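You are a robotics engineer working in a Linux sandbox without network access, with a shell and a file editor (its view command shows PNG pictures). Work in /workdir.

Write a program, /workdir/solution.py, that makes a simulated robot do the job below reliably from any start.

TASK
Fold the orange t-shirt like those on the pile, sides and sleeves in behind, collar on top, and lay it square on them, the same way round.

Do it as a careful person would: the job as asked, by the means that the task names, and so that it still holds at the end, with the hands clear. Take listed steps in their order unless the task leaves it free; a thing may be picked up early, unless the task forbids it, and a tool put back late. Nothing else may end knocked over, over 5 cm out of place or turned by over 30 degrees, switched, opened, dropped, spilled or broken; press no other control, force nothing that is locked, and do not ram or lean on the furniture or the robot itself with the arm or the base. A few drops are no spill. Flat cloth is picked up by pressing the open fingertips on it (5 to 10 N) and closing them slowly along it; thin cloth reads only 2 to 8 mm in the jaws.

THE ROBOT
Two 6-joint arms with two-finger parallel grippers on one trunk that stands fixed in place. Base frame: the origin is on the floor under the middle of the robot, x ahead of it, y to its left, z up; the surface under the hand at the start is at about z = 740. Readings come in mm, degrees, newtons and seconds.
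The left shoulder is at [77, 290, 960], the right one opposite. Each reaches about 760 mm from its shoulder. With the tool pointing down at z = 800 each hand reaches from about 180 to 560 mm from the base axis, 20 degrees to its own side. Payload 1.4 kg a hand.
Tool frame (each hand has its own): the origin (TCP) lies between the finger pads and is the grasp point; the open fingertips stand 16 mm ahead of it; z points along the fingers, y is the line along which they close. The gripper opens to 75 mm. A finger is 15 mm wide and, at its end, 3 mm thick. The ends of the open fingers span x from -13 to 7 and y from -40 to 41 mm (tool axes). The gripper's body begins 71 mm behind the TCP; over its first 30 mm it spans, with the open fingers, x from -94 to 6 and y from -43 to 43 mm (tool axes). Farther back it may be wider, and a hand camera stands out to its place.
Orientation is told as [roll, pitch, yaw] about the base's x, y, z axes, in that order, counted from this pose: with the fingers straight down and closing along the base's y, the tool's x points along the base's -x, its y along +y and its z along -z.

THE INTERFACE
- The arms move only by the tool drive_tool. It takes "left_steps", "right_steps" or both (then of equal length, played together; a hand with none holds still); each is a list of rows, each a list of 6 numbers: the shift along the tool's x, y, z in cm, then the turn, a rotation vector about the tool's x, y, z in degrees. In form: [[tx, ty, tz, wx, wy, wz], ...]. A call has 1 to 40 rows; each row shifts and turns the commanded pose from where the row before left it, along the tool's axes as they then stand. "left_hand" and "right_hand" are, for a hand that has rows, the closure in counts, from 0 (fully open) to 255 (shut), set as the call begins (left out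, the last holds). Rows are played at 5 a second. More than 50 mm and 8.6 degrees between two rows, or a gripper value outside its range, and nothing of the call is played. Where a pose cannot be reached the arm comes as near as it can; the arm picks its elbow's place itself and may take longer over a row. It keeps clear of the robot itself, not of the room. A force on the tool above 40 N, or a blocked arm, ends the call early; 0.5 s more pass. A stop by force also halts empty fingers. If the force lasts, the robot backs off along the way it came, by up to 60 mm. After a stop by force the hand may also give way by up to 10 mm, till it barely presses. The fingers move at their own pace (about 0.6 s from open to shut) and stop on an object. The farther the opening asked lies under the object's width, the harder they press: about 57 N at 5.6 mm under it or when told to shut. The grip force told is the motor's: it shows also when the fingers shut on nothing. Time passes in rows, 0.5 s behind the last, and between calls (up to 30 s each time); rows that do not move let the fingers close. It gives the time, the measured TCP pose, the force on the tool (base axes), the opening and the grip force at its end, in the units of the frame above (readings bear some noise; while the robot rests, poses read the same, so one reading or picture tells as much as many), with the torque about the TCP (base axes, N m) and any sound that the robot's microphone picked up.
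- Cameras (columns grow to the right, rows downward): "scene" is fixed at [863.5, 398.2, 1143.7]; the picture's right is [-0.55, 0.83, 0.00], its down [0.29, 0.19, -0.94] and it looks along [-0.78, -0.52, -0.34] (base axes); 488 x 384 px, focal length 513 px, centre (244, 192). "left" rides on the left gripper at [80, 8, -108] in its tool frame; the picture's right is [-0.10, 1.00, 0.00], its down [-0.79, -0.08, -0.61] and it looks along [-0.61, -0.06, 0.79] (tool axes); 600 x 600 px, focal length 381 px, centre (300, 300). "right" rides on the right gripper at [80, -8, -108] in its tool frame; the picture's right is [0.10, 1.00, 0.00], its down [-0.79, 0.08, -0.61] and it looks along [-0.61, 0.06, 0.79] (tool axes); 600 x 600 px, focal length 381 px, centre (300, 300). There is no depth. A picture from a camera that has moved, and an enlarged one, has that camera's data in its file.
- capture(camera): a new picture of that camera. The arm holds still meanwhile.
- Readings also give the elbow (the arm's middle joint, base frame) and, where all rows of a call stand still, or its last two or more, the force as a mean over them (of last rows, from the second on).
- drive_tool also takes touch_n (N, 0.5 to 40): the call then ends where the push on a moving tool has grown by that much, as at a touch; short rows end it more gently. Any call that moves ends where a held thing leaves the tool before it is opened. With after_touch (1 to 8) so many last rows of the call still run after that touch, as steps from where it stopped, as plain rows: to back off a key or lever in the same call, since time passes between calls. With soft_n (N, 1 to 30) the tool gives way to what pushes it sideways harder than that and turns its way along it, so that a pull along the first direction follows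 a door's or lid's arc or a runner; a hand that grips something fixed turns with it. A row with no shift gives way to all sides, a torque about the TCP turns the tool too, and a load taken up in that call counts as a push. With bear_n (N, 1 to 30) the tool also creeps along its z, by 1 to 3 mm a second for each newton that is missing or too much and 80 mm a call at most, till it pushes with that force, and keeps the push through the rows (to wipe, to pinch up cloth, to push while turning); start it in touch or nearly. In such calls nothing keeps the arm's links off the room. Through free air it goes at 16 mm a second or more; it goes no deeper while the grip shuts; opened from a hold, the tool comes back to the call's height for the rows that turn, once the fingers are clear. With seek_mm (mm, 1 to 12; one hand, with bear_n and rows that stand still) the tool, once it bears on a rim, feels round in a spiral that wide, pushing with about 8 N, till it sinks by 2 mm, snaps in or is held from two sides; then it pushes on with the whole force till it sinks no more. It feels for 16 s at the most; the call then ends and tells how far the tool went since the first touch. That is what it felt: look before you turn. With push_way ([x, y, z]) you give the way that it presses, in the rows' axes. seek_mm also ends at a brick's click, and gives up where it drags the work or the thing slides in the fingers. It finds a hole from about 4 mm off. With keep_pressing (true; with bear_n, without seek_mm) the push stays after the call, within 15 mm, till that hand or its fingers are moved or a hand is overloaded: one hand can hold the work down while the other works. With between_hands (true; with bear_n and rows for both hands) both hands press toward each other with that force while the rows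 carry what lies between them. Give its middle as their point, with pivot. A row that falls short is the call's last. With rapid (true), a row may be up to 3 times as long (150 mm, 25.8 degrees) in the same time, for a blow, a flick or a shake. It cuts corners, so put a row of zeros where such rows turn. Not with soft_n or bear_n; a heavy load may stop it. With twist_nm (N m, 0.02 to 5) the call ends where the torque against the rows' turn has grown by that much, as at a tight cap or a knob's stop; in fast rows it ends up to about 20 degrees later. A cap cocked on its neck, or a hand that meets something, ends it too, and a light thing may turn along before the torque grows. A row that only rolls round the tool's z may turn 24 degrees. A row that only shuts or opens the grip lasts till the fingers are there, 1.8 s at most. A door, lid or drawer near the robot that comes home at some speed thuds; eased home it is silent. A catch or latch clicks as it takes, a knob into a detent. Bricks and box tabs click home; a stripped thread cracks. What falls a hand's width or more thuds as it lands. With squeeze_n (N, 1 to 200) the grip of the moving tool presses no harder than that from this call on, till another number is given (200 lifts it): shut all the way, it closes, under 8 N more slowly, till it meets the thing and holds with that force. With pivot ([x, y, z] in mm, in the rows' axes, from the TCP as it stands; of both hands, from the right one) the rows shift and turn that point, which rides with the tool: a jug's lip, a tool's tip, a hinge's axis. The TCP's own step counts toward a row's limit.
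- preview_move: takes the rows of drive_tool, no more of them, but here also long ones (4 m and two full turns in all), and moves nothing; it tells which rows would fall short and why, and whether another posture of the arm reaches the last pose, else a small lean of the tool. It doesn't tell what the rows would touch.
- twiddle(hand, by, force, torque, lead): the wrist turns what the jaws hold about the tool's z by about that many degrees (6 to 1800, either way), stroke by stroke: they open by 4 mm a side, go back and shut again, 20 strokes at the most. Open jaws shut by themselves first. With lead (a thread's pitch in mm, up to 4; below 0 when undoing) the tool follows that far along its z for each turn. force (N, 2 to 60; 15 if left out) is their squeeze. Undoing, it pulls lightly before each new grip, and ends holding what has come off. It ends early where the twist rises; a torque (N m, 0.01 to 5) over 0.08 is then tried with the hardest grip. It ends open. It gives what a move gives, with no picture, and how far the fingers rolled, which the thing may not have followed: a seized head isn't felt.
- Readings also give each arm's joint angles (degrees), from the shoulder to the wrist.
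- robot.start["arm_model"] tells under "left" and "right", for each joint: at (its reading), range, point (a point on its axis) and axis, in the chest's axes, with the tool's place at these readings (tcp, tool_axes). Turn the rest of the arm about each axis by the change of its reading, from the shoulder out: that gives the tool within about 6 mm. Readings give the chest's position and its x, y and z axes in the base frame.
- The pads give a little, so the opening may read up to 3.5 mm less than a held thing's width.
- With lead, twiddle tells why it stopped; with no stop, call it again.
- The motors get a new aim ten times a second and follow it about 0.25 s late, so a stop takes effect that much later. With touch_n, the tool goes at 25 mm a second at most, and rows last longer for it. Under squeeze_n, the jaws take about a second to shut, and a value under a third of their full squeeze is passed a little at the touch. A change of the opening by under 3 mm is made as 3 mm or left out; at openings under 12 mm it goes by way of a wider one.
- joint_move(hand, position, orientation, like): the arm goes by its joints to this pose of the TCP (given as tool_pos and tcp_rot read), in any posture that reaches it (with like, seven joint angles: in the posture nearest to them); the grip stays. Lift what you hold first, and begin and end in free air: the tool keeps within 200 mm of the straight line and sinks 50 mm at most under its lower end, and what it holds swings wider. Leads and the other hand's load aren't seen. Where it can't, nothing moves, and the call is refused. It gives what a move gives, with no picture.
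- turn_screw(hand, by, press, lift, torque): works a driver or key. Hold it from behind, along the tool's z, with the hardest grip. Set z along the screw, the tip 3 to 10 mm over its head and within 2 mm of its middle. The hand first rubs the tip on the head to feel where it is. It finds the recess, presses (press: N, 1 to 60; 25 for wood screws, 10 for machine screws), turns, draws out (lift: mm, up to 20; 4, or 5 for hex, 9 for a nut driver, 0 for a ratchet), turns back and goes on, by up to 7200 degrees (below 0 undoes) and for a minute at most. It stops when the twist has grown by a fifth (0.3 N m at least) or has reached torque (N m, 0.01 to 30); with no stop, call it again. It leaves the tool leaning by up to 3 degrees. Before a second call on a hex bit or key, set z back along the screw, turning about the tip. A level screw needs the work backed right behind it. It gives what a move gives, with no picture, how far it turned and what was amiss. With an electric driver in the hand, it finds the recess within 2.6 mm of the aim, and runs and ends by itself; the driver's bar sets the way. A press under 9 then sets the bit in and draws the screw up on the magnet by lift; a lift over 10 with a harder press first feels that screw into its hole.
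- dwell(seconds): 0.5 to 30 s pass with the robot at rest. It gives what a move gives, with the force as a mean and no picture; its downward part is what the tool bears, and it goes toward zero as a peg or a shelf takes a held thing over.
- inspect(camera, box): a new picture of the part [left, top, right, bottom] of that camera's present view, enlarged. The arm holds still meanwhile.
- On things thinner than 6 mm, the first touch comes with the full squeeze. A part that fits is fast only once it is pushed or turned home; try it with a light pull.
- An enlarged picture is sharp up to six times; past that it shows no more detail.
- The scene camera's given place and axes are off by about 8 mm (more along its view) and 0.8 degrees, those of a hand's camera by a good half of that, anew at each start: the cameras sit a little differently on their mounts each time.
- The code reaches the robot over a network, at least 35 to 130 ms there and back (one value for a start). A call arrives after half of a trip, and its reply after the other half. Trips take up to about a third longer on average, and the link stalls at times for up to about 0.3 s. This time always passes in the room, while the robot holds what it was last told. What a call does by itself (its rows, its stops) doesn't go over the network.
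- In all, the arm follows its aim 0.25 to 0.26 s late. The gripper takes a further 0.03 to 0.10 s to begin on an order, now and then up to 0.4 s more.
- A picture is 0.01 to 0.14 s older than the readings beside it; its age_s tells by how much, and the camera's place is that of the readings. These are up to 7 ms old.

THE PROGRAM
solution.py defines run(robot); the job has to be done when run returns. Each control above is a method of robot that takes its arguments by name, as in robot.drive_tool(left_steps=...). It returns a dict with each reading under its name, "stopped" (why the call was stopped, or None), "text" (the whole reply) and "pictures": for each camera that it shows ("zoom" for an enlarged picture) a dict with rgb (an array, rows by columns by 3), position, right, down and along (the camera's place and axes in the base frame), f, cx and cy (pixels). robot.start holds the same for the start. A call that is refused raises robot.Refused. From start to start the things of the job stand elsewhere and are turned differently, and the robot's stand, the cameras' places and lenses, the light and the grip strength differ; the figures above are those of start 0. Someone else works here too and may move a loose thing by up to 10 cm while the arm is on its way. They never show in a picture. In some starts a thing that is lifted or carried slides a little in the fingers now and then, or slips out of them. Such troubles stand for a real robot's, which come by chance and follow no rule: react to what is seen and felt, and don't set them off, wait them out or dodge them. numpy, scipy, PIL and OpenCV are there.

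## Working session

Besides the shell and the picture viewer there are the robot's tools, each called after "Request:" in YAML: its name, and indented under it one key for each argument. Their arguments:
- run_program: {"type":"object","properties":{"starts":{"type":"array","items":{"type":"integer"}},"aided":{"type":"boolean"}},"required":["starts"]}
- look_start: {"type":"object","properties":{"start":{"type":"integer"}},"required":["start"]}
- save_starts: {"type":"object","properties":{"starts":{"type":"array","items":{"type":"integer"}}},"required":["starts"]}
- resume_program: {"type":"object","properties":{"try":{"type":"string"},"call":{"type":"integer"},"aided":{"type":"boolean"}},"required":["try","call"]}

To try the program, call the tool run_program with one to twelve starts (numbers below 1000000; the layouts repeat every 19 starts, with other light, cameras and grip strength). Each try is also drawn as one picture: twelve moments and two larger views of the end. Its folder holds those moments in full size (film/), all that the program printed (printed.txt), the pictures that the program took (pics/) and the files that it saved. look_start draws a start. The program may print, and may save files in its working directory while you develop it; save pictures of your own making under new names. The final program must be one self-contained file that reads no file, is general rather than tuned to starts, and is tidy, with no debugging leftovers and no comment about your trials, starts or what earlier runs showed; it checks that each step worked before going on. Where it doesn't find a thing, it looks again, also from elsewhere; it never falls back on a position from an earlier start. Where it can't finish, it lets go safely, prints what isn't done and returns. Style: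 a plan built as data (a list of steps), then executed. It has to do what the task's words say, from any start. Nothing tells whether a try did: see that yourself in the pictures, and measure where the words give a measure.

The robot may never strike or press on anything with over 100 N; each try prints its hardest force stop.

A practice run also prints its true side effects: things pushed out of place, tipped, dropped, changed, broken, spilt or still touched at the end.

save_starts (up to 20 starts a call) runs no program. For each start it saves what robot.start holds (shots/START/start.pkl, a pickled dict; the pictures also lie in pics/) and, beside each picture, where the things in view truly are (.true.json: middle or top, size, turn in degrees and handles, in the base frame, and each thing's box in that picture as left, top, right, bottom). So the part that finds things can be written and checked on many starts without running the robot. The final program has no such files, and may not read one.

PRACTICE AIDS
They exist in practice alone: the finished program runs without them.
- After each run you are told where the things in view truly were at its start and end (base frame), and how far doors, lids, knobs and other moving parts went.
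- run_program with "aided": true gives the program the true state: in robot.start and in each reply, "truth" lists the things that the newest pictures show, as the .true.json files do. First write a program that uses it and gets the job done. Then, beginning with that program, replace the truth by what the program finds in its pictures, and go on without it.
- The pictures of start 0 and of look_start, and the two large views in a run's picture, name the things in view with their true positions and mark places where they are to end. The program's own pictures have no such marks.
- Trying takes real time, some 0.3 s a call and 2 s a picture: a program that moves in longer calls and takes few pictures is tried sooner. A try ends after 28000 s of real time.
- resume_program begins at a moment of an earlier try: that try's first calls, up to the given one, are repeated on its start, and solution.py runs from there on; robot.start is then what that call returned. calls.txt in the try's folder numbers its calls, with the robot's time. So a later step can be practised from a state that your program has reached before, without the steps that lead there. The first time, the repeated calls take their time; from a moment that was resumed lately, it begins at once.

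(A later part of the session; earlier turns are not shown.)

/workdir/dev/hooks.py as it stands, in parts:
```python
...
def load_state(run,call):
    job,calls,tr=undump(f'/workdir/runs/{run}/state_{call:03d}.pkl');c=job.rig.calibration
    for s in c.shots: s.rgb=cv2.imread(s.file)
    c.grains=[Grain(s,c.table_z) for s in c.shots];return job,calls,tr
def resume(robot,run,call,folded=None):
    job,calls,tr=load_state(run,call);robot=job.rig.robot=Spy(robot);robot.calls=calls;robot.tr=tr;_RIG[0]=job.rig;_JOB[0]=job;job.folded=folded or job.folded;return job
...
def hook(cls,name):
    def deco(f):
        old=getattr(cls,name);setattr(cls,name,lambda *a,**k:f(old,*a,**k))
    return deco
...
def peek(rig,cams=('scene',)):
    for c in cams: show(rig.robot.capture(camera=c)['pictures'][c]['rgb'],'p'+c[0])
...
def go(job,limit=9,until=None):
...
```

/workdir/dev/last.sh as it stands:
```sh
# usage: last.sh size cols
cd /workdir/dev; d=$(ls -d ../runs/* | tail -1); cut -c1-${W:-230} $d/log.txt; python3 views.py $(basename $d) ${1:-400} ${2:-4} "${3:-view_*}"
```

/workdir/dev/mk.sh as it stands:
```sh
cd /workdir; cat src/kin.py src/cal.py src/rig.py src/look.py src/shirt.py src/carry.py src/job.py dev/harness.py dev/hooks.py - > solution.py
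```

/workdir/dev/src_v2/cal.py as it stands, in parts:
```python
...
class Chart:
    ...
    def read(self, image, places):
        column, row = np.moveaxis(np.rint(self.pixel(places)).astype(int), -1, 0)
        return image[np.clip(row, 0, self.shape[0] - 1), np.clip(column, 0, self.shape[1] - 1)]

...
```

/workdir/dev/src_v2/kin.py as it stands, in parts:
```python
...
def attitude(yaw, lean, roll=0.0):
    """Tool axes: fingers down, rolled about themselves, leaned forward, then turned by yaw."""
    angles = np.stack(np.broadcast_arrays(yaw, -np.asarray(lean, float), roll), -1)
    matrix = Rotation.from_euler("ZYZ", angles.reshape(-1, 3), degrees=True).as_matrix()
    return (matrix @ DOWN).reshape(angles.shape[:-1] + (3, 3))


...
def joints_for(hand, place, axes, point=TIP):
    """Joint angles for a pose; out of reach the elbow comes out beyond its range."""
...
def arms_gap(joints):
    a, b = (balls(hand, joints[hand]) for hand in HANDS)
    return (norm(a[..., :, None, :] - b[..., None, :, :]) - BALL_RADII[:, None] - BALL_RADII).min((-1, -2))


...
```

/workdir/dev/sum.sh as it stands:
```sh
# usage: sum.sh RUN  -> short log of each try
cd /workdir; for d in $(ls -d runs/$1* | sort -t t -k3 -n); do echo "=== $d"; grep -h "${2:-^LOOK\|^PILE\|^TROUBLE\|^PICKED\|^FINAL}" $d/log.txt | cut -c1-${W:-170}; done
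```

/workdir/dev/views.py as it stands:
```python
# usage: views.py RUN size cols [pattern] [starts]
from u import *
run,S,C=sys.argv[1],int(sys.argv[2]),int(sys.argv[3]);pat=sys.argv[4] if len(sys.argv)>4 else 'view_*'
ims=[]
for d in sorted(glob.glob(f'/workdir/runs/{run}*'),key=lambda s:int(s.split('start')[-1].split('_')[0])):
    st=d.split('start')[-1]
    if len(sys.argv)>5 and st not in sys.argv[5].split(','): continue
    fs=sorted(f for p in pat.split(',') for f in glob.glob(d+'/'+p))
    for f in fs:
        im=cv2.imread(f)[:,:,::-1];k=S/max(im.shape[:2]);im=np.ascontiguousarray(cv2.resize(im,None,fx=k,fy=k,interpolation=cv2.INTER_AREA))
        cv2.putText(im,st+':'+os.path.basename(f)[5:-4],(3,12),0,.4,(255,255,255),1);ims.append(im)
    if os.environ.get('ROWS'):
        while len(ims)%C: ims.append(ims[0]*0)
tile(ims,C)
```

```bash
cd /workdir; sh dev/sum.sh 024; cd dev; ROWS=1 python3 views.py 024 280 7
```

```text
=== runs/024_start0
LOOK 15 survey mid [497.2  59.5] front 0 print 0.02 open 0.24 top 813.0 hem 0 band 0
PILE [ 466.4 -343.1] 3.5 [  3.5 225.  -91.7  91. ] 776.6 table 739.8 WORK [450.  80.] 86.0
PICKED [1.9, 4.4]
LOOK 30 spread mid [378.8 -32.6] 138 front 1 print 0.96 open 0.64 top 776.0 hem 0 band 0 
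PICKED [3.6, 3.4]
LOOK 44 spread mid [475.8  97.9] 143 front 1 print 0.92 open 0.69 top 783.0 hem 1 band 0 
PICKED [3.0, 3.3]
LOOK 58 spread mid [426.   10.1] -172 front 1 print 0.98 open 0.75 top 779.0 hem 0 band 0 
PICKED [2.9, 1.9]
LOOK 74 spread mid [477.6  87.8] 163 front 1 print 0.97 open 0.88 top 768.0 hem 1 band 0 
PICKED [2.5, 2.9]
LOOK 88 spread mid [490.1  88.4] 161 front 1 print 0.99 open 0.87 top 772.0 hem 2 band 1 
PICKED [4.5, 3.2]
LOOK 103 fold_s mid [425.4  82. ] 90 front 1 print 0.96 open 0.74 top 769.0 hem 0 band 0 
=== runs/024_start2
LOOK 15 survey mid [498.9 246.4] front 0 print 0.08 open 0.24 top 813.0 hem 0 band 0
PILE [ 496.1 -215.8] -1.0 [  4.  226.  -90.7  90.7] 774.4 table 739.3 WORK [440. 140.] 86.0
PICKED [2.1, 3.8]
LOOK 30 spread mid [578.1  61.4] front 0 print 0.04 open 0.59 top 780.0 hem 0 band 0
PICKED [2.9, 2.5]
LOOK 49 spread mid [ 568.3 -132.6] front 1 print 0.49 open 0.78 top 802.0 hem 0 band 0
PICKED [3.1, 2.1]
LOOK 65 spread mid [446.8 104.1] 73 front 1 print 0.98 open 0.88 top 774.0 hem 0 band 1 
PICKED [2.9, 4.2]
LOOK 76 fold_s mid [460.8 142.4] 80 front 1 print 0.98 open 0.68 top 781.0 hem 0 band 0 
PICKED [2.9, 2.5]
LOOK 90 spread mid [500.5  45.8] 20 front 1 print 0.87 open 0.77 top 770.0 hem 1 band 1 
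PICKED [2.9, 2.9]
LOOK 105 spread mid [472.6  72.4] front 1 print 0.53 open 0.9 top 767.0 hem 0 band 0
=== runs/024_start3
LOOK 15 survey mid [547.4 158. ] front 0 print 0.12 open 0.24 top 813.0 hem 0 band 0
PILE [ 452.7 -264.1] 0.5 [  3.  224.  -91.   91.3] 776.3 table 741.1 WORK [450. 120.] 86.0
PICKED [3.2, 4.8]
LOOK 29 spread mid [383.8  87.3] 147 front 1 print 0.89 open 0.57 top 779.0 hem 0 band 0 
PICKED [2.2, 3.5]
LOOK 42 spread mid [501.5 135.7] 147 front 1 print 0.99 open 0.79 top 775.0 hem 1 band 1 
PICKED [2.5, 3.8]
LOOK 56 spread mid [434.4  66.3] 159 front 1 print 0.95 open 0.78 top 773.0 hem 0 band 0 
PICKED [2.5, 3.2]
LOOK 70 spread mid [482.2  88.7] 160 front 1 print 0.99 open 0.89 top 772.0 hem 1 band 1 
PICKED [3.5, 2.8]
LOOK 85 fold_s mid [435.8 123.4] 89 front 1 print 0.97 open 0.76 top 762.0 hem 0 band 1 
PICKED [4.2, 3.0]
LOOK 96 fold_s mid [486.6 126.8] 95 front 1 print 0.97 open 0.56 top 764.0 hem 0 band 0 
=== runs/024_start5
LOOK 15 survey mid [439.9  57.9] front 0 print 0.09 open 0.24 top 813.0 hem 0 band 0
PILE [ 460.8 -345.4] 2.0 [  3.  224.  -90.7  92.3] 775.4 table 740.6 WORK [450.  80.] 86.0
PICKED [3.4, 3.0]
LOOK 29 spread mid [403.4   0.4] 148 front 1 print 0.86 open 0.63 top 784.0 hem 0 band 0 
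PICKED [2.7, 3.4]
LOOK 46 spread mid [489.8 132.3] 143 front 1 print 0.97 open 0.78 top 769.0 hem 1 band 0 
PICKED [3.0, 3.4]
LOOK 60 spread mid [430.1  12.6] 178 front 1 print 0.98 open 0.71 top 786.0 hem 0 band 0 
PICKED [3.0, 3.0]
LOOK 76 spread mid [474.2  74.6] 161 front 1 print 0.98 open 0.89 top 773.0 hem 1 band 1 
PICKED [3.4, 3.4]
LOOK 91 fold_s mid [429.6  70.5] 89 front 1 print 0.91 open 0.75 top 767.0 hem 0 band 1 
PICKED [4.2, 2.7]
LOOK 102 fold_s mid [447.3  68.2] 88 front 1 print 0.97 open 0.55 top 763.0 hem 0 band 1 
=== runs/024_start6
LOOK 15 survey mid [527.6 178.9] front 0 print 0.01 open 0.24 top 813.0 hem 0 band 0
PILE [ 449.3 -202.1] 2.0 [  1.  226.5 -93.   96.3] 773.7 table 740.6 WORK [430. 160.] 74.0
PICKED [2.6, 3.2]
LOOK 30 spread mid [380.3 117.5] 128 front 1 print 0.93 open 0.66 top 779.0 hem 0 band 0 
PICKED [2.6, 2.9]
LOOK 45 spread mid [483.8 116.7] 154 front 1 print 0.84 open 0.71 top 771.0 hem 1 band 0 
PICKED [1.7, 3.8]
LOOK 60 spread mid [424.6 117.1] 165 front 1 print 0.98 open 0.88 top 773.0 hem 0 band 0 
PICKED [2.6, 3.2]
LOOK 74 spread mid [478.5  84.6] 161 front 1 print 0.98 open 0.91 top 767.0 hem 1 band 1 
PICKED [3.2, 2.9]
LOOK 89 fold_s mid [411.  172.2] 74 front 1 print 0.93 open 0.76 top 767.0 hem 0 band 0 
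PICKED [4.1, 3.2]
LOOK 103 spread mid [445.3 105.8] 20 front 1 print 0.88 open 0.76 top 774.0 hem 1 band 1 
=== runs/024_start9
LOOK 15 survey mid [465.3  51.8] front 0 print 0.16 open 0.24 top 813.0 hem 0 band 0
PILE [ 497.1 -301.8] 2.0 [  4.5 225.5 -90.7  91.7] 775.5 table 740.8 WORK [450.  90.] 86.0
PICKED [2.2, 2.9]
LOOK 32 spread mid [404.9  15.8] 143 front 1 print 0.91 open 0.66 top 775.0 hem 0 band 0 
PICKED [2.3, 3.6]
LOOK 46 spread mid [486.9  11.2] 169 front 1 print 0.85 open 0.81 top 772.0 hem 1 band 0 
PICKED [2.6, 4.2]
LOOK 64 spread mid [452.1  -0.3] front 1 print 0.58 open 0.73 top 781.0 hem 0 band 0
PICKED [2.1, 2.9]
LOOK 79 spread mid [495.3  -2.5] 180 front 1 print 0.98 open 0.88 top 782.0 hem 0 band 1 
TROUBLE a move was cut short: stopped in row 18 (left hand): the arm was blocked (arm near the other arm); the commanded pose is now the measured one
LOOK 87 fold_s mid [494.7  -6.6] 179 front 1 print 0.96 open 0.88 top 782.0 hem 0 band 1 
PICKED [3.6, 2.9]
LOOK 104 fold_s mid [441.5 103.7] 94 front 1 print 0.96 open 0.77 top 773.0 hem 0 band 1 
```

View /workdir/pics/a.png

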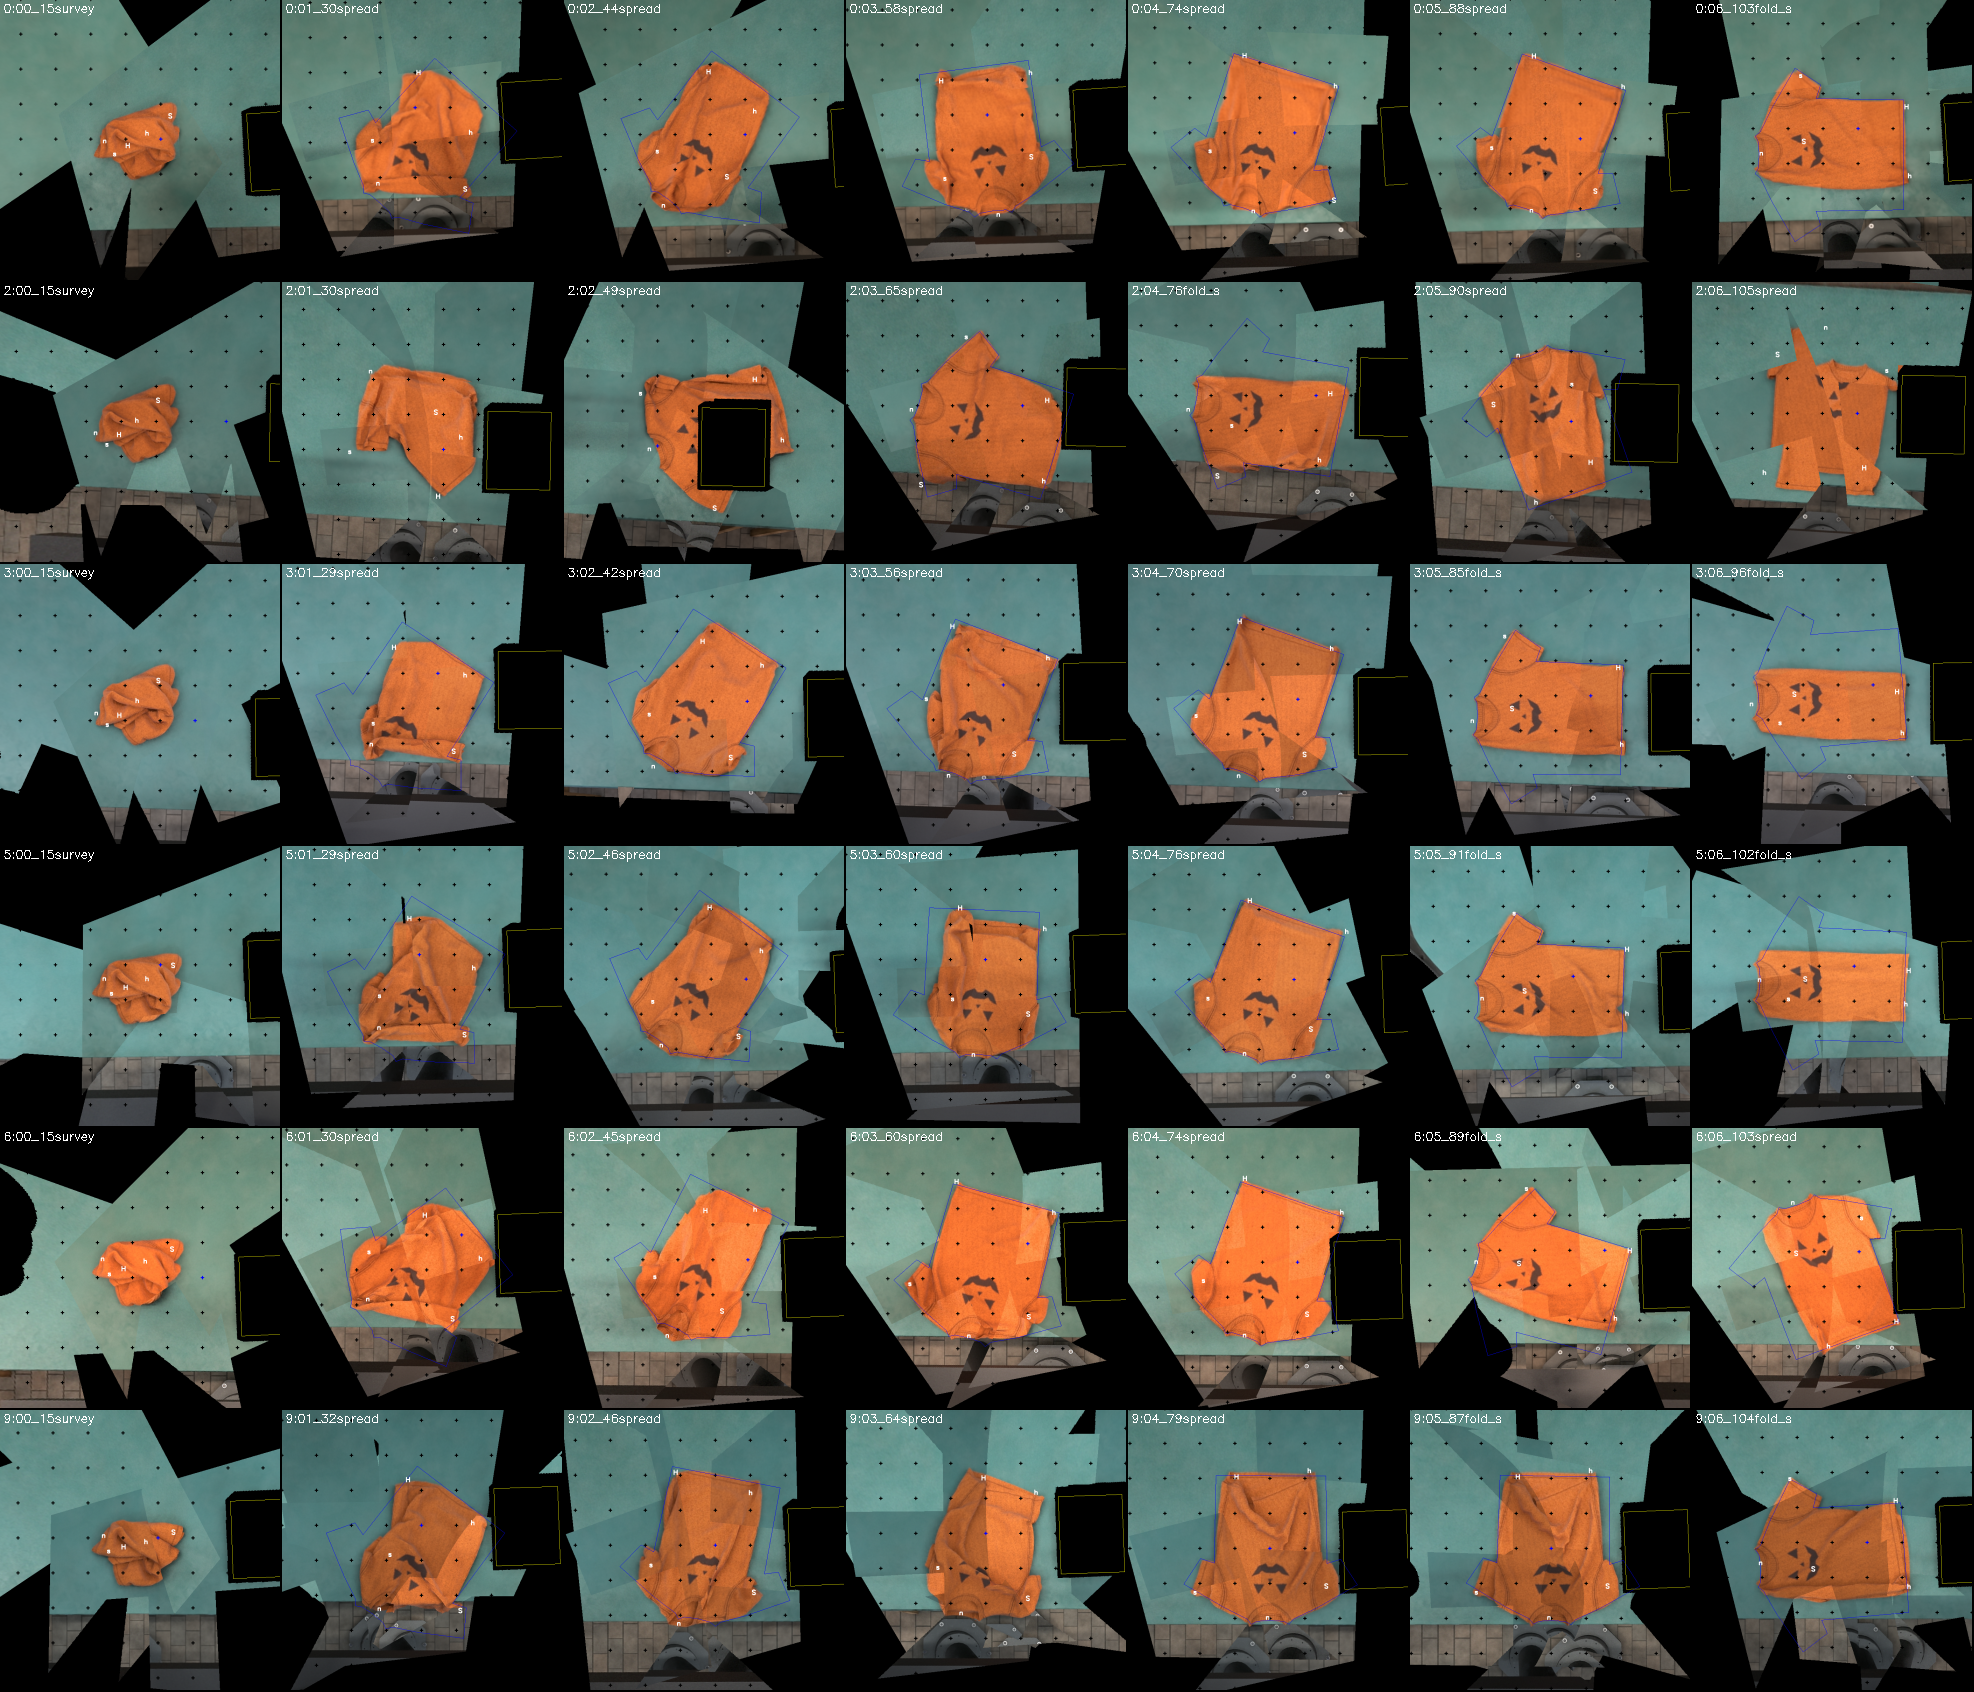

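```bash
cd /workdir; W=260 sh dev/sum.sh 024 '^LOOK\|^  ends' | grep -v "survey" | sed 's/front.*open/open/; s/\.\]/]/g; s/\. / /g; s/  */ /g' | tail -n +1 | awk '/^LOOK/{printf "%s", $0; next} {print}' | cut -c1-250; grep -B14 -A3 TROUBLE runs/024_start9/log.txt | cut -c1-200; cd dev; python3 views.py 024 640 3 'view_*fold*' 0,3,5,6
```

```text
=== runs/024_start0
LOOK 30 spread mid [378.8 -32.6] 138 open 0.64 top 776.0 hem 0 band 0  ends [ 12 413] [ 8 412] [ 53 411] [ 93 397] [105 372] edges [-134 11] [-181 113] [-136 148] [-172 101] [-151 63] pr [162.9 -12.9]
LOOK 44 spread mid [475.8 97.9] 143 open 0.69 top 783.0 hem 1 band 0  ends [ 12 421] [ 5 424] [-19 427] [ 7 416] [ 15 392] edges [-150 106] [-151 128] [-143 111] [-158 95] [-150 72] pr [157.1 -11.7]
LOOK 58 spread mid [426 10.1] -172 open 0.75 top 779.0 hem 0 band 0  ends [ 27 409] [ 25 405] [ 19 414] [ 14 415] [ 12 414] edges [-130 135] [-175 174] [-136 154] [-127 153] [-114 144] pr [155.4 8.6]
LOOK 74 spread mid [477.6 87.8] 163 open 0.88 top 768.0 hem 1 band 0  ends [ 21 425] [ 17 425] [ 7 424] [ 7 422] [ 9 421] edges [-141 154] [-185 224] [-143 155] [-145 154] [-157 151] pr [156 -2.1]
LOOK 88 spread mid [490.1 88.4] 161 open 0.87 top 772.0 hem 2 band 1  ends [ 15 426] [ 9 427] [ 9 423] [ 4 422] [ 16 424] edges [-157 152] [-198 187] [-152 151] [-154 158] [-158 157] pr [153.3 -9.7]
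LOOK 103 fold_s mid [425.4 82 ] 90 open 0.74 top 769.0 hem 0 band 0  ends [ 13 427] [ 1 428] [ 12 431] [ 9 443] [ 31 444] edges [-179 77] [-228 88] [-161 96] [-155 98] [-156 92] pr [151.4 -14.2]
=== runs/024_start2
LOOK 30 spread mid [578.1 61.4] open 0.59 top 780.0 hem 0 band 0LOOK 49 spread mid [ 568.3 -132.6] open 0.78 top 802.0 hem 0 band 0LOOK 65 spread mid [446.8 104.1] 73 open 0.88 top 774.0 hem 0 band 1  ends [ 15 415] [ 3 420] [ 13 434] [ 11 437] [ 19 
LOOK 76 fold_s mid [460.8 142.4] 80 open 0.68 top 781.0 hem 0 band 0  ends [ 50 435] [ 2 435] [ 10 430] [ 8 424] [ 13 422] edges [-68 166] [-80 182] [-84 172] [-98 160] [-109 138] pr [160.5 6.7]
LOOK 90 spread mid [500.5 45.8] 20 open 0.77 top 770.0 hem 1 band 1  ends [ 16 435] [ 3 437] [ 5 436] [ 7 425] [ 15 420] edges [-146 171] [-156 177] [-123 158] [-112 156] [-86 147] pr [159.2 10.2]
LOOK 105 spread mid [472.6 72.4] open 0.9 top 767.0 hem 0 band 0=== runs/024_start3
LOOK 29 spread mid [383.8 87.3] 147 open 0.57 top 779.0 hem 0 band 0  ends [ 82 413] [ 70 422] [ 70 426] [117 424] [123 423] edges [-47 -6] [-103 105] [-99 188] [-120 154] [-120 137] pr [158 10.5]
LOOK 42 spread mid [501.5 135.7] 147 open 0.79 top 775.0 hem 1 band 1  ends [ 17 428] [ 3 426] [ 0 427] [ 6 426] [ 13 424] edges [-136 155] [-162 185] [-132 161] [-115 157] [-101 141] pr [157.3 2.7]
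LOOK 56 spread mid [434.4 66.3] 159 open 0.78 top 773.0 hem 0 band 0  ends [ 43 423] [ 25 424] [ 11 422] [ 21 421] [ 28 421] edges [-85 142] [-136 182] [-130 155] [-151 154] [-143 153] pr [155.7 5.9]
LOOK 70 spread mid [482.2 88.7] 160 open 0.89 top 772.0 hem 1 band 1  ends [ 16 425] [ 6 425] [ 8 427] [ 3 427] [ 16 427] edges [-163 160] [-186 199] [-156 159] [-152 154] [-154 150] pr [147.5 2.9]
LOOK 85 fold_s mid [435.8 123.4] 89 open 0.76 top 762.0 hem 0 band 1  ends [ 19 422] [ 8 422] [ 13 425] [ 4 429] [ 10 436] edges [-167 87] [-230 93] [-161 98] [-157 101] [-155 97] pr [150.4 -2.7]
LOOK 96 fold_s mid [486.6 126.8] 95 open 0.56 top 764.0 hem 0 band 0  ends [nan nan] [ 8 233] [ 9 435] [ -3 427] [ -8 426] edges [-72 114] [-65 127] [-55 142] [-45 149] [-35 159] pr [147.8 19.5]
=== runs/024_start5
LOOK 29 spread mid [403.4 0.4] 148 open 0.63 top 784.0 hem 0 band 0  ends [ 18 405] [ -1 409] [ 41 405] [ 71 396] [ 78 395] edges [-107 35] [-138 194] [-101 147] [-142 133] [-114 111] pr [162.1 7.5]
LOOK 46 spread mid [489.8 132.3] 143 open 0.78 top 769.0 hem 1 band 0  ends [ 17 426] [ 9 432] [ -4 436] [ -3 436] [ 5 435] edges [-137 159] [-138 194] [-121 158] [-113 147] [-120 123] pr [159 9.7]
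LOOK 60 spread mid [430.1 12.6] 178 open 0.71 top 786.0 hem 0 band 0  ends [ 18 426] [ 9 423] [ 9 395] [ 14 392] [ 20 390] edges [-112 149] [-150 163] [-126 159] [-110 156] [-108 138] pr [156.5 -5.8]
LOOK 76 spread mid [474.2 74.6] 161 open 0.89 top 773.0 hem 1 band 1  ends [ 10 427] [ 2 426] [ 10 425] [ 6 424] [ 14 425] edges [-161 160] [-200 175] [-159 159] [-156 156] [-150 151] pr [155.1 -2.1]
LOOK 91 fold_s mid [429.6 70.5] 89 open 0.75 top 767.0 hem 0 band 1  ends [ 15 423] [ 7 423] [ 17 420] [ 14 434] [ 25 439] edges [-178 90] [-229 95] [-161 98] [-155 98] [-153 89] pr [156.6 -6.3]
LOOK 102 fold_s mid [447.3 68.2] 88 open 0.55 top 763.0 hem 0 band 1  ends [ 5 433] [ -5 432] [ 5 428] [ -3 429] [ 6 428] edges [-91 99] [-91 105] [-93 105] [-92 99] [-94 99] pr [145.9 -4.4]
=== runs/024_start6
LOOK 30 spread mid [380.3 117.5] 128 open 0.66 top 779.0 hem 0 band 0  ends [ 16 421] [ 7 421] [ 51 423] [ 94 422] [106 420] edges [-139 12] [-179 109] [-127 171] [-168 128] [-131 102] pr [171.7 -6.5]
LOOK 45 spread mid [483.8 116.7] 154 open 0.71 top 771.0 hem 1 band 0  ends [ 6 419] [ -2 426] [-25 429] [ 5 428] [ 13 429] edges [-152 148] [-171 144] [-132 124] [-123 118] [-102 108] pr [158.9 -6.9]
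LOOK 60 spread mid [424.6 117.1] 165 open 0.88 top 773.0 hem 0 band 0  ends [ 9 425] [ 3 425] [ 10 427] [ 25 424] [ 26 426] edges [-161 166] [-203 196] [-158 160] [-156 156] [-153 145] pr [149.9 -1.5]
LOOK 74 spread mid [478.5 84.6] 161 open 0.91 top 767.0 hem 1 band 1  ends [ 7 429] [ -3 430] [ 8 429] [ 3 427] [ 14 428] edges [-168 165] [-205 200] [-158 161] [-158 156] [-154 156] pr [154.4 -2.1]
LOOK 89 fold_s mid [411 172.2] 74 open 0.76 top 767.0 hem 0 band 0  ends [ 9 428] [ 1 428] [ 14 428] [ 4 446] [ 14 446] edges [-181 84] [-228 95] [-160 103] [-158 101] [-155 94] pr [154.8 -3.3]
LOOK 103 spread mid [445.3 105.8] 20 open 0.76 top 774.0 hem 1 band 1  ends [ 9 430] [ 3 430] [ 10 428] [ 3 431] [ 7 425] edges [-180 119] [-190 114] [-158 112] [-160 105] [-155 93] pr [154.2 -0 ]
=== runs/024_start9
LOOK 32 spread mid [404.9 15.8] 143 open 0.66 top 775.0 hem 0 band 0  ends [ 40 419] [ 28 420] [ 38 421] [ 81 421] [ 98 423] edges [-86 29] [-130 133] [-112 153] [-149 139] [-145 115] pr [172.1 8.4]
LOOK 46 spread mid [486.9 11.2] 169 open 0.81 top 772.0 hem 1 band 0  ends [-19 426] [-19 427] [ -3 425] [ 15 424] [ 22 426] edges [-172 136] [-196 143] [-149 114] [-158 116] [-155 109] pr [152.1 -8 ]
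LOOK 64 spread mid [452.1 -0.3] open 0.73 top 781.0 hem 0 band 0LOOK 79 spread mid [495.3 -2.5] 180 open 0.88 top 782.0 hem 0 band 1  ends [ 5 433] [ -3 433] [ 12 431] [ 11 429] [ 17 429] edges [-166 163] [-207 190] [-156 142] [-152 137] [-142 133] p
LOOK 87 fold_s mid [494.7 -6.6] 179 open 0.88 top 782.0 hem 0 band 1  ends [ 5 433] [ -1 433] [ 13 432] [ 9 432] [ 15 431] edges [-167 163] [-210 185] [-159 141] [-157 135] [-148 128] pr [133 -0.8]
LOOK 104 fold_s mid [441.5 103.7] 94 open 0.77 top 773.0 hem 0 band 1  ends [ 7 431] [ 2 433] [ 14 435] [ 4 433] [ 13 433] edges [-173 86] [-232 101] [-154 104] [-144 105] [-159 107] pr [135.6 -4 ]
77 real 572 sim 148.3  | l17 [ 324  170 1172  109  -42] miss [1 0 0] F [-0.5 -1.4 -0.8] w 74.8 | r17 [ 415 -100 1208  -98  -45] miss [ 0  0 -1] F [2.1 0.6 2.2] w 74.8
LOOK 79 spread mid [495.3  -2.5] 180 front 1 print 0.98 open 0.88 top 782.0 hem 0 band 1 
  ends [  5. 433.] [ -3. 433.] [ 12. 431.] [ 11. 429.] [ 17. 429.] edges [-166.  163.] [-207.  190.] [-156.  142.] [-152.  137.] [-142.  133.] pr [133.3  -1.4]
## ['fold_side'] real 575
CARRY cost 23.3 [(1, ('left', 'right'))]
    [329 -85 740   0  16] [687 -86 740  30  44]
    [314 -45 840   0   8] [702 -46 840  30  67]
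    [ 304    5 1105  -30   38] [ 712    3 1105   30   95]
    [ 744  261 1105   -4   80] [ 716 -146 1105   -4   80]
    [ 734  262 1065   -4   67] [ 706 -145 1065   -4   67]
    [525 276 910 -49  31] [ 497 -131  910  -34   24]
    [450 281 832 -79  16] [ 422 -126  832  -64    8]
    [376 287 752 -94   8] [ 348 -120  752  -79    8]
80 real 579 sim 154.1 stopped in row 18 (left hand): the arm was blocked (arm near the other arm); the commanded | l18 [351 -60 840  12  12] miss [-22 -25 -45] F [ 0.5 -0.6 -1.2] w 43.7 | r18 [665 -84
TROUBLE a move was cut short: stopped in row 18 (left hand): the arm was blocked (arm near the other arm); the commanded pose is now the measured one
81 real 580 sim 155.1  | l1 [351 -59 840  12  12] miss [ 0 -1  0] F [ 0.3 -1.  -0.6] w 35.8 | r1 [665 -84 836  20  41] miss [0 0 0] F [2.6 0.5 0.1] w 35.8 stops so far: 1
82 real 583 sim 159.1  | l17 [ 362  115 1084   95  -27] miss [ 1 -3 -2] F [ 1.2 -0.2  0.5] w 74.8 | r17 [ 358 -128 1260 -103  -55] miss [ 8  2 -7] F [-1.3  0.2 -0.1] w 74.8 stops so far: 1
85 real 587 sim 161.8  | l5 [363 -18 980  70 -25] miss [ 3  0 -5] F [-1.6  1.9 -0.4] w 74.8 | r5 [ 386 -211 1125 -100  -25] miss [ 6  2 -8] F [-0.7  0.   0.8] w 74.8 stops so far: 1
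```

View /workdir/pics/a.png

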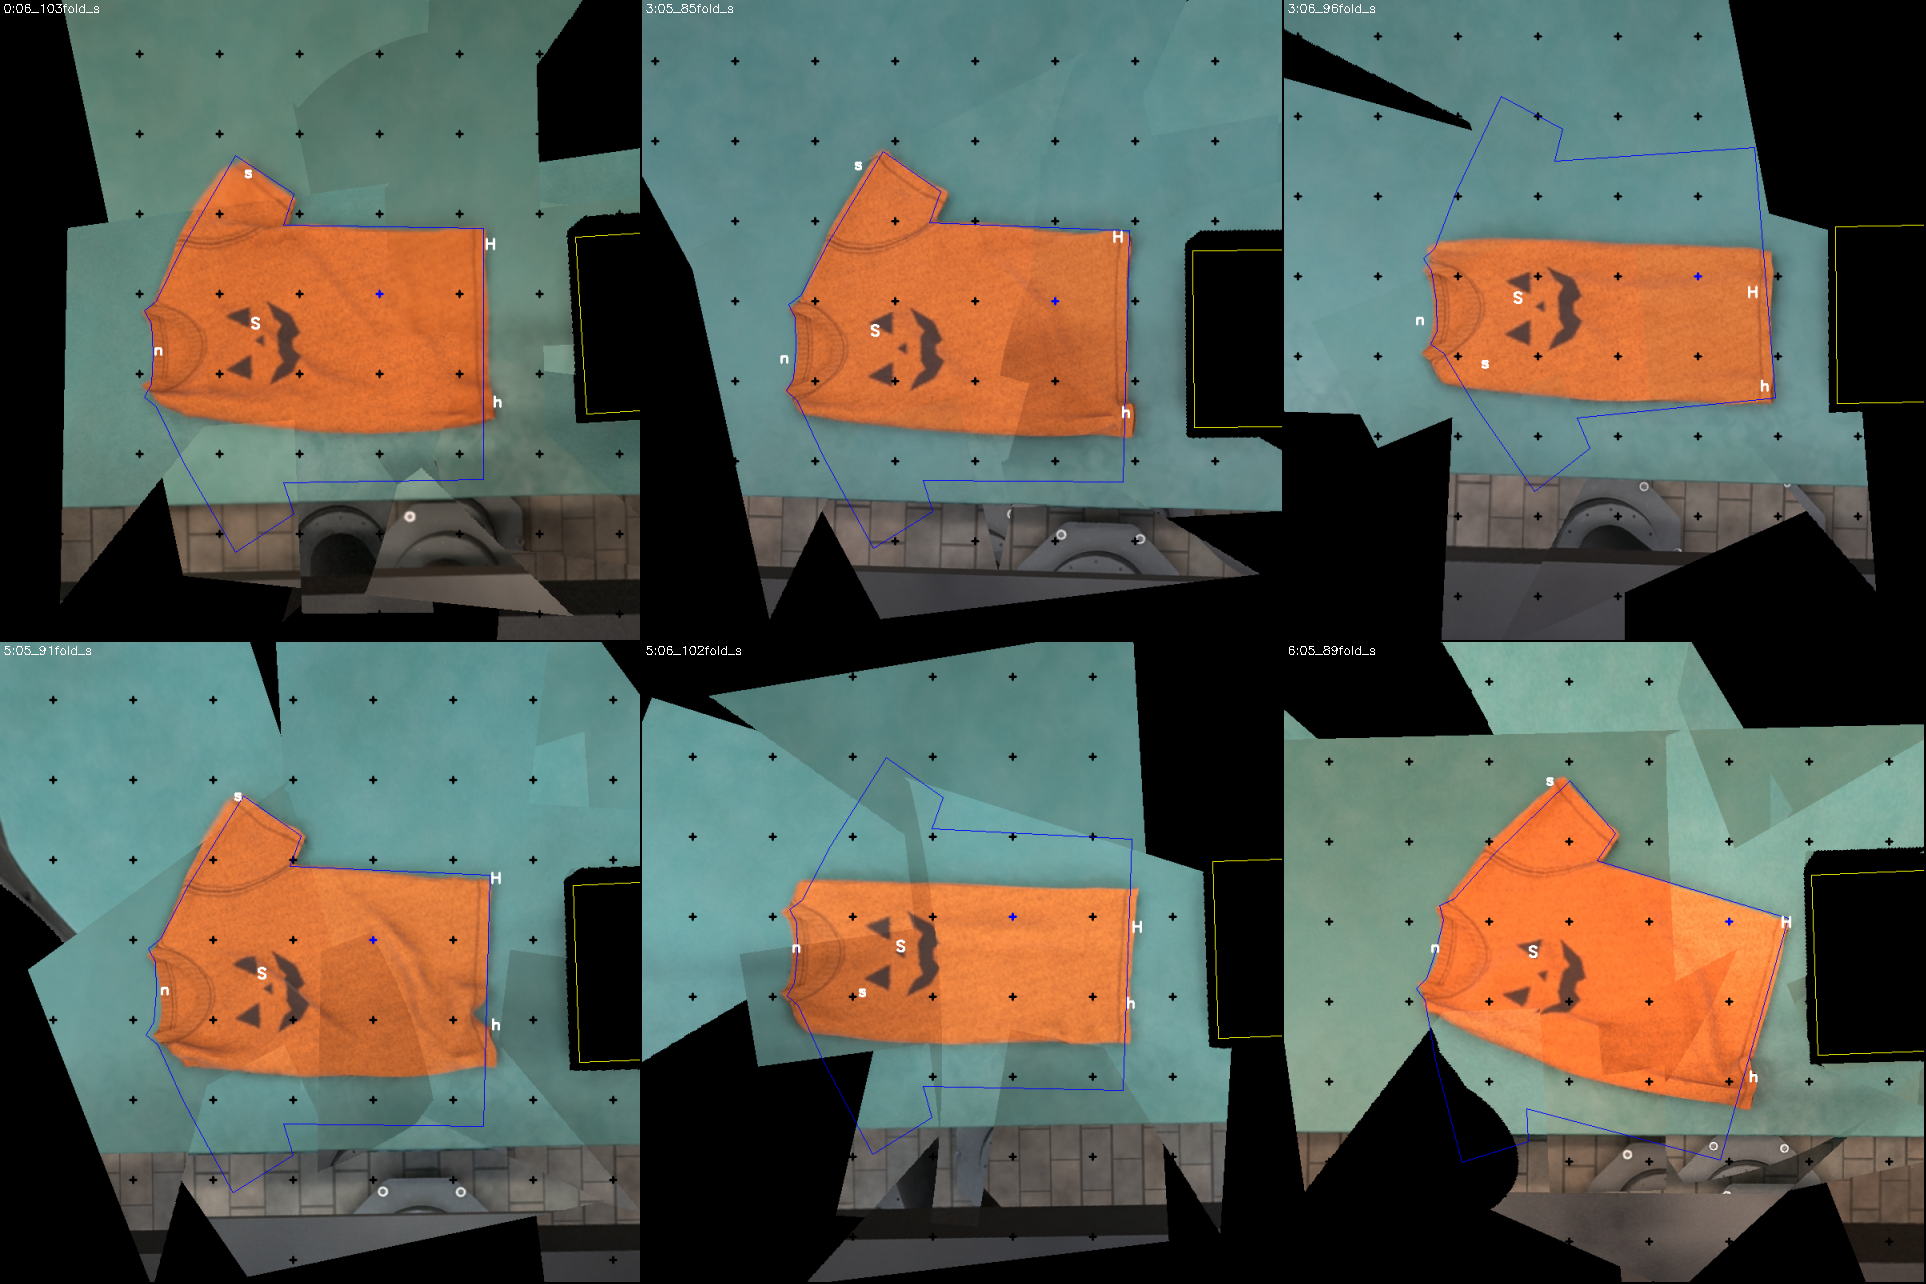

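```bash
cd /workdir; sh dev/mk.sh <<'E'
@hook(Carry,'go_to')
def _(old,s,rig,stop,*a):
    old(s,rig,stop,*a);peek(rig)
def run(robot):
    job=resume(robot,'024_start5',102,[1,-1]);go(job,1)
E
cat > dev/t12.py <<'E'
exec(open('/workdir/dev/fake.py').read().split("if __name__")[0])
print(arms_gap({'left':joints_for('left',np.array([351,-60,840.]),attitude(12,12)),'right':joints_for('right',np.array([665,-84,836.]),attitude(20,41))}))
print(arms_gap({'left':joints_for('left',np.array([329,-85,795.]),attitude(0,16)),'right':joints_for('right',np.array([687,-86,795.]),attitude(30,44))}))
for call in(90,105):
    job,calls,tr=load_state('024_start2',call);c=job.rig.calibration
    print(len(c.shots),c.values[:c.SHARED].round(1))
    for i in range(len(c.shots)-6,len(c.shots)): print(i,c.shots[i].hand,c.values[c.SHARED+6*i:c.SHARED+6*i+6].round(2),[(k,len(v[0])) for k,v in c.ties.items() if i in k],c.grains[i].usable.sum())
E
python3 dev/t12.py; tail -22 runs/024_start2/log.txt | cut -c1-200
```

```text
53.0554185178876
57.63611822833238
24 [-0.8  4.4  0.5 -1.3 -3.2  3.7 -0.9  0.  -0.  -0.  -0.1 -0.  -0.   0.   0.  -0.  -0.1  0.  -0.1  3.2  0.3 -6.6  0.2  0.4  0.2 -2.4  0.2  1.4  3.5  1.5  1.9  0.   0.   0.   0.6  0.3  0.   0.   0.
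  0.   0.1  0.   0.2 -1.9 -0.9 11.2 -0.6  0.3  0.1]
18 left [-0.1  0.  -0.   0.  -0.   0. ] [((18, 9), 55), ((18, 2), 47), ((18, 12), 46), ((18, 15), 33), ((18, 16), 32), ((19, 18), 17), ((22, 18), 62), ((23, 18), 46)] 23528
19 right [ 0.1  0.   0.   0.   0.1 -0. ] [((19, 13), 44), ((19, 9), 39), ((19, 2), 44), ((19, 4), 17), ((19, 18), 17), ((21, 19), 37)] 36605
20 left [ 0.1  0.   0.   0.1 -0.  -0. ] [((20, 2), 48), ((20, 9), 36), ((20, 13), 30), ((20, 15), 25), ((20, 4), 24), ((21, 20), 27)] 18760
21 right [ 0.1 -0.1  0.   0.1  0.1 -0.1] [((21, 19), 37), ((21, 9), 44), ((21, 2), 55), ((21, 13), 47), ((21, 20), 27)] 42268
22 left [-0.1  0.   0.  -0.  -0.   0.1] [((22, 18), 62), ((22, 9), 49), ((22, 2), 42), ((22, 12), 45), ((22, 13), 28), ((23, 22), 45)] 23508
23 right [ 0.1  0.1 -0.1 -0.1 -0.1  0.1] [((23, 13), 26), ((23, 2), 36), ((23, 9), 39), ((23, 22), 45), ((23, 18), 46)] 30254
26 [-0.6  4.4  0.5 -1.2 -3.2  3.7 -0.9  0.  -0.  -0.  -0.1 -0.  -0.   0.   0.  -0.  -0.1  0.  -0.1  3.1  0.3 -6.7  0.2  0.4  0.2 -2.4  0.2  1.4  3.5  1.5  1.9  0.   0.  -0.   0.6  0.3  0.   0.   0.
  0.   0.1  0.1  0.2 -2.  -0.9 11.2 -0.6  0.3  0.1]
20 left [ 0.1  0.   0.   0.1 -0.  -0. ] [((20, 2), 48), ((20, 9), 36), ((20, 13), 30), ((20, 15), 25), ((20, 4), 24), ((21, 20), 27)] 18769
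21 right [ 0.1 -0.1  0.   0.1  0.1 -0.1] [((21, 19), 37), ((21, 9), 44), ((21, 2), 55), ((21, 13), 47), ((21, 20), 27)] 42246
22 left [-0.1  0.   0.  -0.  -0.   0.1] [((22, 18), 62), ((22, 9), 49), ((22, 2), 42), ((22, 12), 45), ((22, 13), 28), ((23, 22), 45), ((24, 22), 46)] 23508
23 right [ 0.1  0.1 -0.  -0.1 -0.1  0. ] [((23, 13), 26), ((23, 2), 36), ((23, 9), 39), ((23, 22), 45), ((23, 18), 46), ((24, 23), 31)] 30210
24 left [-0.1 -0.  -0.  -0.  -0.   0.1] [((24, 22), 46), ((24, 12), 46), ((24, 2), 23), ((24, 18), 42), ((24, 23), 31)] 18599
25 right [0. 0. 0. 0. 0. 0.] [] 34680
LOOK 90 spread mid [500.5  45.8] 20 front 1 print 0.87 open 0.77 top 770.0 hem 1 band 1 
  ends [ 16. 435.] [  3. 437.] [  5. 436.] [  7. 425.] [ 15. 420.] edges [-146.  171.] [-156.  177.] [-123.  158.] [-112.  156.] [-86. 147.] pr [159.2  10.2]
## ['spread'] real 694
CARRY cost 5.4 [(1, ('left', 'right'))]
    [580 238 739  20  24] [677 -32 739  20  44]
    [580 238 889  20  31] [677 -32 889   5  55]
    [ 430  203 1204    0   55] [ 430  -63 1204   15   55]
91 real 698 sim 187.6  | l19 [579 239 794  20  24] miss [ 1 -1  0] F [1.5 1.3 1. ] w 35.7 | r19 [676 -32 795  19  44] miss [1 0 0] F [-4.5 -2.9 -1.1] w 35.9
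92 real 700 sim 188.4  | l1 [581 240 766  20  24] miss [-1 -1 -3] F [-0.4  0.2  0.6] w 35.7 | r1 [673 -32 758  20  43] miss [3 1 6] F [3.3 0.4 0.4] w 35.9
93 real 707 sim 189.8  | l4 [576 237 743  20  24] miss [-16   0 -25] F [-2.   0.4  8.7] w 35.5 | r4 [679 -30 738  20  45] miss [-22 -10 -32] F [2.7 0.4 5.5] w 35.9
94 real 716 sim 191.3  | l1 [580 235 743  19  25] miss [-20   2 -25] F [-1.4 -0.1  8.1] w 2.9 | r1 [678 -28 737  20  46] miss [-21 -13 -31] F [0.8 0.8 4.9] w 2.9
95 real 722 sim 192.3  | l2 [580 237 751  20  24] miss [-1  1 -2] F [ 0.1 -1.2 -0.7] w 2.9 | r2 [683 -26 768  20  46] miss [ -6  -5 -19] F [-4.5 -2.   1.2] w 2.9
PICKED [2.9, 2.9]
96 real 741 sim 195.9  | l14 [ 428  203 1205    0   55] miss [ 2  0 -1] F [0.5 1.1 1.2] w 2.9 | r14 [ 434  -62 1209   14   56] miss [-4 -1 -5] F [0.9 1.6 2.5] w 2.9
97 real 748 sim 196.7  | l1 [ 428  219 1203    0   55] miss [2 2 1] F [ 1.3 -1.4  0.5] w 2.9 | r1 [ 432  -76 1203   15   55] miss [-2 -5  1] F [0.4 2.4 1.4] w 2.9
98 real 754 sim 197.9  | l3 [ 429  230 1202   -1   55] miss [1 9 2] F [ 1.5 -2.8  2.2] w 2.9 | r3 [ 431  -85 1202    2   55] miss [ -1 -14   3] F [-1.6 -0.7 -3.2] w 2.9
99 real 761 sim 198.8  | l1 [ 428  239 1203   -3   55] miss [ 2 17  2] F [ 1.2 -5.2  0.5] w 2.9 | r1 [ 430  -91 1202    3   55] miss [  0 -25   3] F [1.8 6.1 2.1] w 2.9
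100 real 791 sim 204.1  | l22 [711 221 759  -6  43] miss [7 9 2] F [-2.5 -0.8  0.7] w 2.9 | r22 [694 -84 774  -3  46] miss [ -6 -19 -13] F [-0.3  2.4 -0.4] w 2.7
101 real 797 sim 205.1  | l1 [715 227 762  -5  44] miss [ 3  3 -1] F [-0.7 -0.7  0.5] w 29.8 | r1 [688 -95 764  -5  45] miss [ 0 -8 -3] F [-4.7 -1.6  1.1] w 29.8
102 real 801 sim 206.1  | l2 [713 228 807  -6  43] miss [5 2 9] F [-0.6  0.2 -0.4] w 29.8 | r2 [ 694 -100  830   -5   46] miss [ -5  -4 -13] F [ 0.3 -0.9 -0.8] w 29.8
103 real 804 sim 210.1  | l17 [ 288  194 1170  111  -43] miss [-2  0 -1] F [ 0.5 -0.1  1.7] w 74.8 | r17 [ 319 -134 1273 -101  -54] miss [ 5 -1 -2] F [0.1 1.2 1.4] w 74.5
LOOK 105 spread mid [472.6  72.4] front 1 print 0.53 open 0.9 top 767.0 hem 0 band 0
```

Request:
resume_program:
  try: "024_start5"
  call: 102
  aided: true

```text
start 5: the program ran to its end; ended at 268 s after 21 calls; force stops 0; side effects: none; picture: runs/025_start5/film.png
truly, at the start (base frame, mm): orange t-shirt middle [443.0, 48.0, 766.0], its own corners (two of the hem, then the upper outer ends) [[459.0, 39.0, 741.0], [434.0, 101.0, 741.0], [418.0, 140.0, 745.0], [497.0, -35.0, 741.0]], the middle of its top edge [460.0, 161.0, 741.0], 24% lying open; folded orange t-shirt middle [463.0, -353.0, 771.0], turned -89.0 degrees; folded orange t-shirt middle [461.0, -350.0, 750.0], turned -91.0 degrees
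truly, at the end (base frame, mm): orange t-shirt middle [450.0, -354.0, 792.0], its own corners (two of the hem, then the upper outer ends) [[516.0, -285.0, 800.0], [496.0, -459.0, 743.0], [524.0, -381.0, 786.0], [513.0, -268.0, 797.0]], the middle of its top edge [578.0, -361.0, 783.0], 34% lying open; folded orange t-shirt middle [463.0, -353.0, 771.0], turned -89.0 degrees; folded orange t-shirt middle [461.0, -350.0, 750.0], turned -91.0 degrees
```

```bash
cd /workdir; W=600 sh dev/last.sh 800 2
```

```text
## ['fold_and_lay'] real 739
CARRY cost 17.4 [(1, ('right',)), (4, ('left',))]
    [357  60 741  -2  38] [525  54 751  58  38]
    [352  61 851 -17  38] [530  54 851  43  38]
    [346  61 996 -17  38] [536  54 996  43  44]
    [ 556 -247 1025  -58   80] [ 563 -437 1025  -43   44]
    [ 569 -247  987  -58   80] [ 576 -436  987  -43   44]
    [ 486 -249  910  -73   67] [ 493 -439  910  -58   24]
    [ 411 -252  837  -88   55] [ 418 -442  837  -88    8]
    [ 371 -253  801  -88   44] [ 378 -443  801  -88    0]
103 real 745 sim 231.0  | l22 [357 210 890  -2  38] miss [0 0 0] F [ 1.3 -0.2  1.4] w 52.1 | r22 [525  55 796  -2  38] miss [ 0  0 -1] F [-2.9 -2.6  0.4] w 52.1
104 real 747 sim 232.4  | r3 [527  56 767  13  31] miss [-2 -1 -3] F [-3.7 -4.3  0.8] w 52.1
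105 real 754 sim 233.8  | r4 [525  57 749  14  33] miss [-20 -15 -36] F [-2.7 -0.8 10.2] w 52.1
106 real 780 sim 239.3  | r1 [528  58 749  13  33] miss [-23 -16 -36] F [-0.5 -0.2  7.3] w 6.5
107 real 785 sim 240.4  | r2 [527  55 758  13  32] miss [-2 -1 -7] F [-3.2 -2.4  0.3] w 6.5
108 real 800 sim 242.6  | l8 [356  61 795 -17  38] miss [ 1 -1  1] F [-0.7  0.5  1.1] w 52.1 | r8 [527  59 753  58  39] miss [-2 -4 -3] F [2.3 2.1 0.3] w 6.5
109 real 808 sim 243.8  | l3 [357  62 764  -2  38] miss [ 0 -2  0] F [-0.3  1.1 -0.7] w 52.1
110 real 818 sim 245.2  | l4 [355  56 746  -2  39] miss [-13  11 -17] F [-1.9  0.8  9.3] w 52.1
111 real 829 sim 247.0  | l1 [358  57 746  -1  40] miss [-16  10 -17] F [-0.7  0.8  6.9] w 4.9
112 real 840 sim 248.5  | l2 [358  59 752  -2  39] miss [-1  1 -1] F [ 1.2 -0.4  0. ] w 4.2
PICKED [4.2, 6.5]
113 real 853 sim 250.5  | l7 [349  63 992 -16  39] miss [-3 -2  4] F [ 1.9 -0.1 -0.8] w 4.2 | r7 [529  52 987  43  42] miss [7 2 9] F [-3.5 -1.5 -0.6] w 6.5
115 real 874 sim 254.4  | l13 [ 548 -252 1024  -59   79] miss [8 5 2] F [-2.9  1.  -2.4] w 4.2 | r13 [ 564 -425 1018  -41   42] miss [ -1 -12   7] F [ 0.3  2.3 -0.2] w 4.6
117 real 895 sim 257.5  | l12 [ 374 -259  812  -88   46] miss [ -3   6 -10] F [-0.1 -0.3  0.1] w 4.2 | r12 [ 380 -438  801  -87   -1] miss [-2 -6  1] F [2.  0.8 0.8] w 4.6
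119 real 925 sim 263.2  | l1 [ 373 -258  810  -88   45] miss [-2  4 -9] F [-0.3  0.3  0.4] w 23.9 | r1 [ 378 -440  800  -87   -1] miss [-1 -3  1] F [ 0.7 -0.1  0.1] w 24.3
120 real 931 sim 264.2  | l2 [ 369 -251  845  -88   43] miss [ 2 -3 12] F [-1.1  1.3 -1.2] w 23.9 | r2 [ 380 -441  855  -87   -1] miss [-2 -2  1] F [-0.3  1.1 -1.2] w 24.3
121 real 934 sim 267.7  | l14 [ 267   25 1297 -146    0] miss [ 3 -2 -2] F [ 0.4 -0.4  0.4] w 74.9 | r14 [ 340 -438 1151 -154  -36] miss [-2  2  0] F [ 0.2  0.4 -0.6] w 74.9
FINAL {'name': 'orange t-shirt', 'centre': [450.0, -354.0, 792.0], 'corners': [[367.0, -449.0, 814.0], [561.0, -458.0, 770.0], [545.0, -248.0, 787.0], [361.0, -252.0, 788.0]], 'top_z': 820.0, 'own_corners': [[516.0, -285.0, 800.0], [496.0, -459.0, 743.0], [524.0, -381.0, 786.0], [513.0, -268.0, 797.0]], 'lies_open': 0.34, 'neck': [578.0, -361.0, 783.0]}
```

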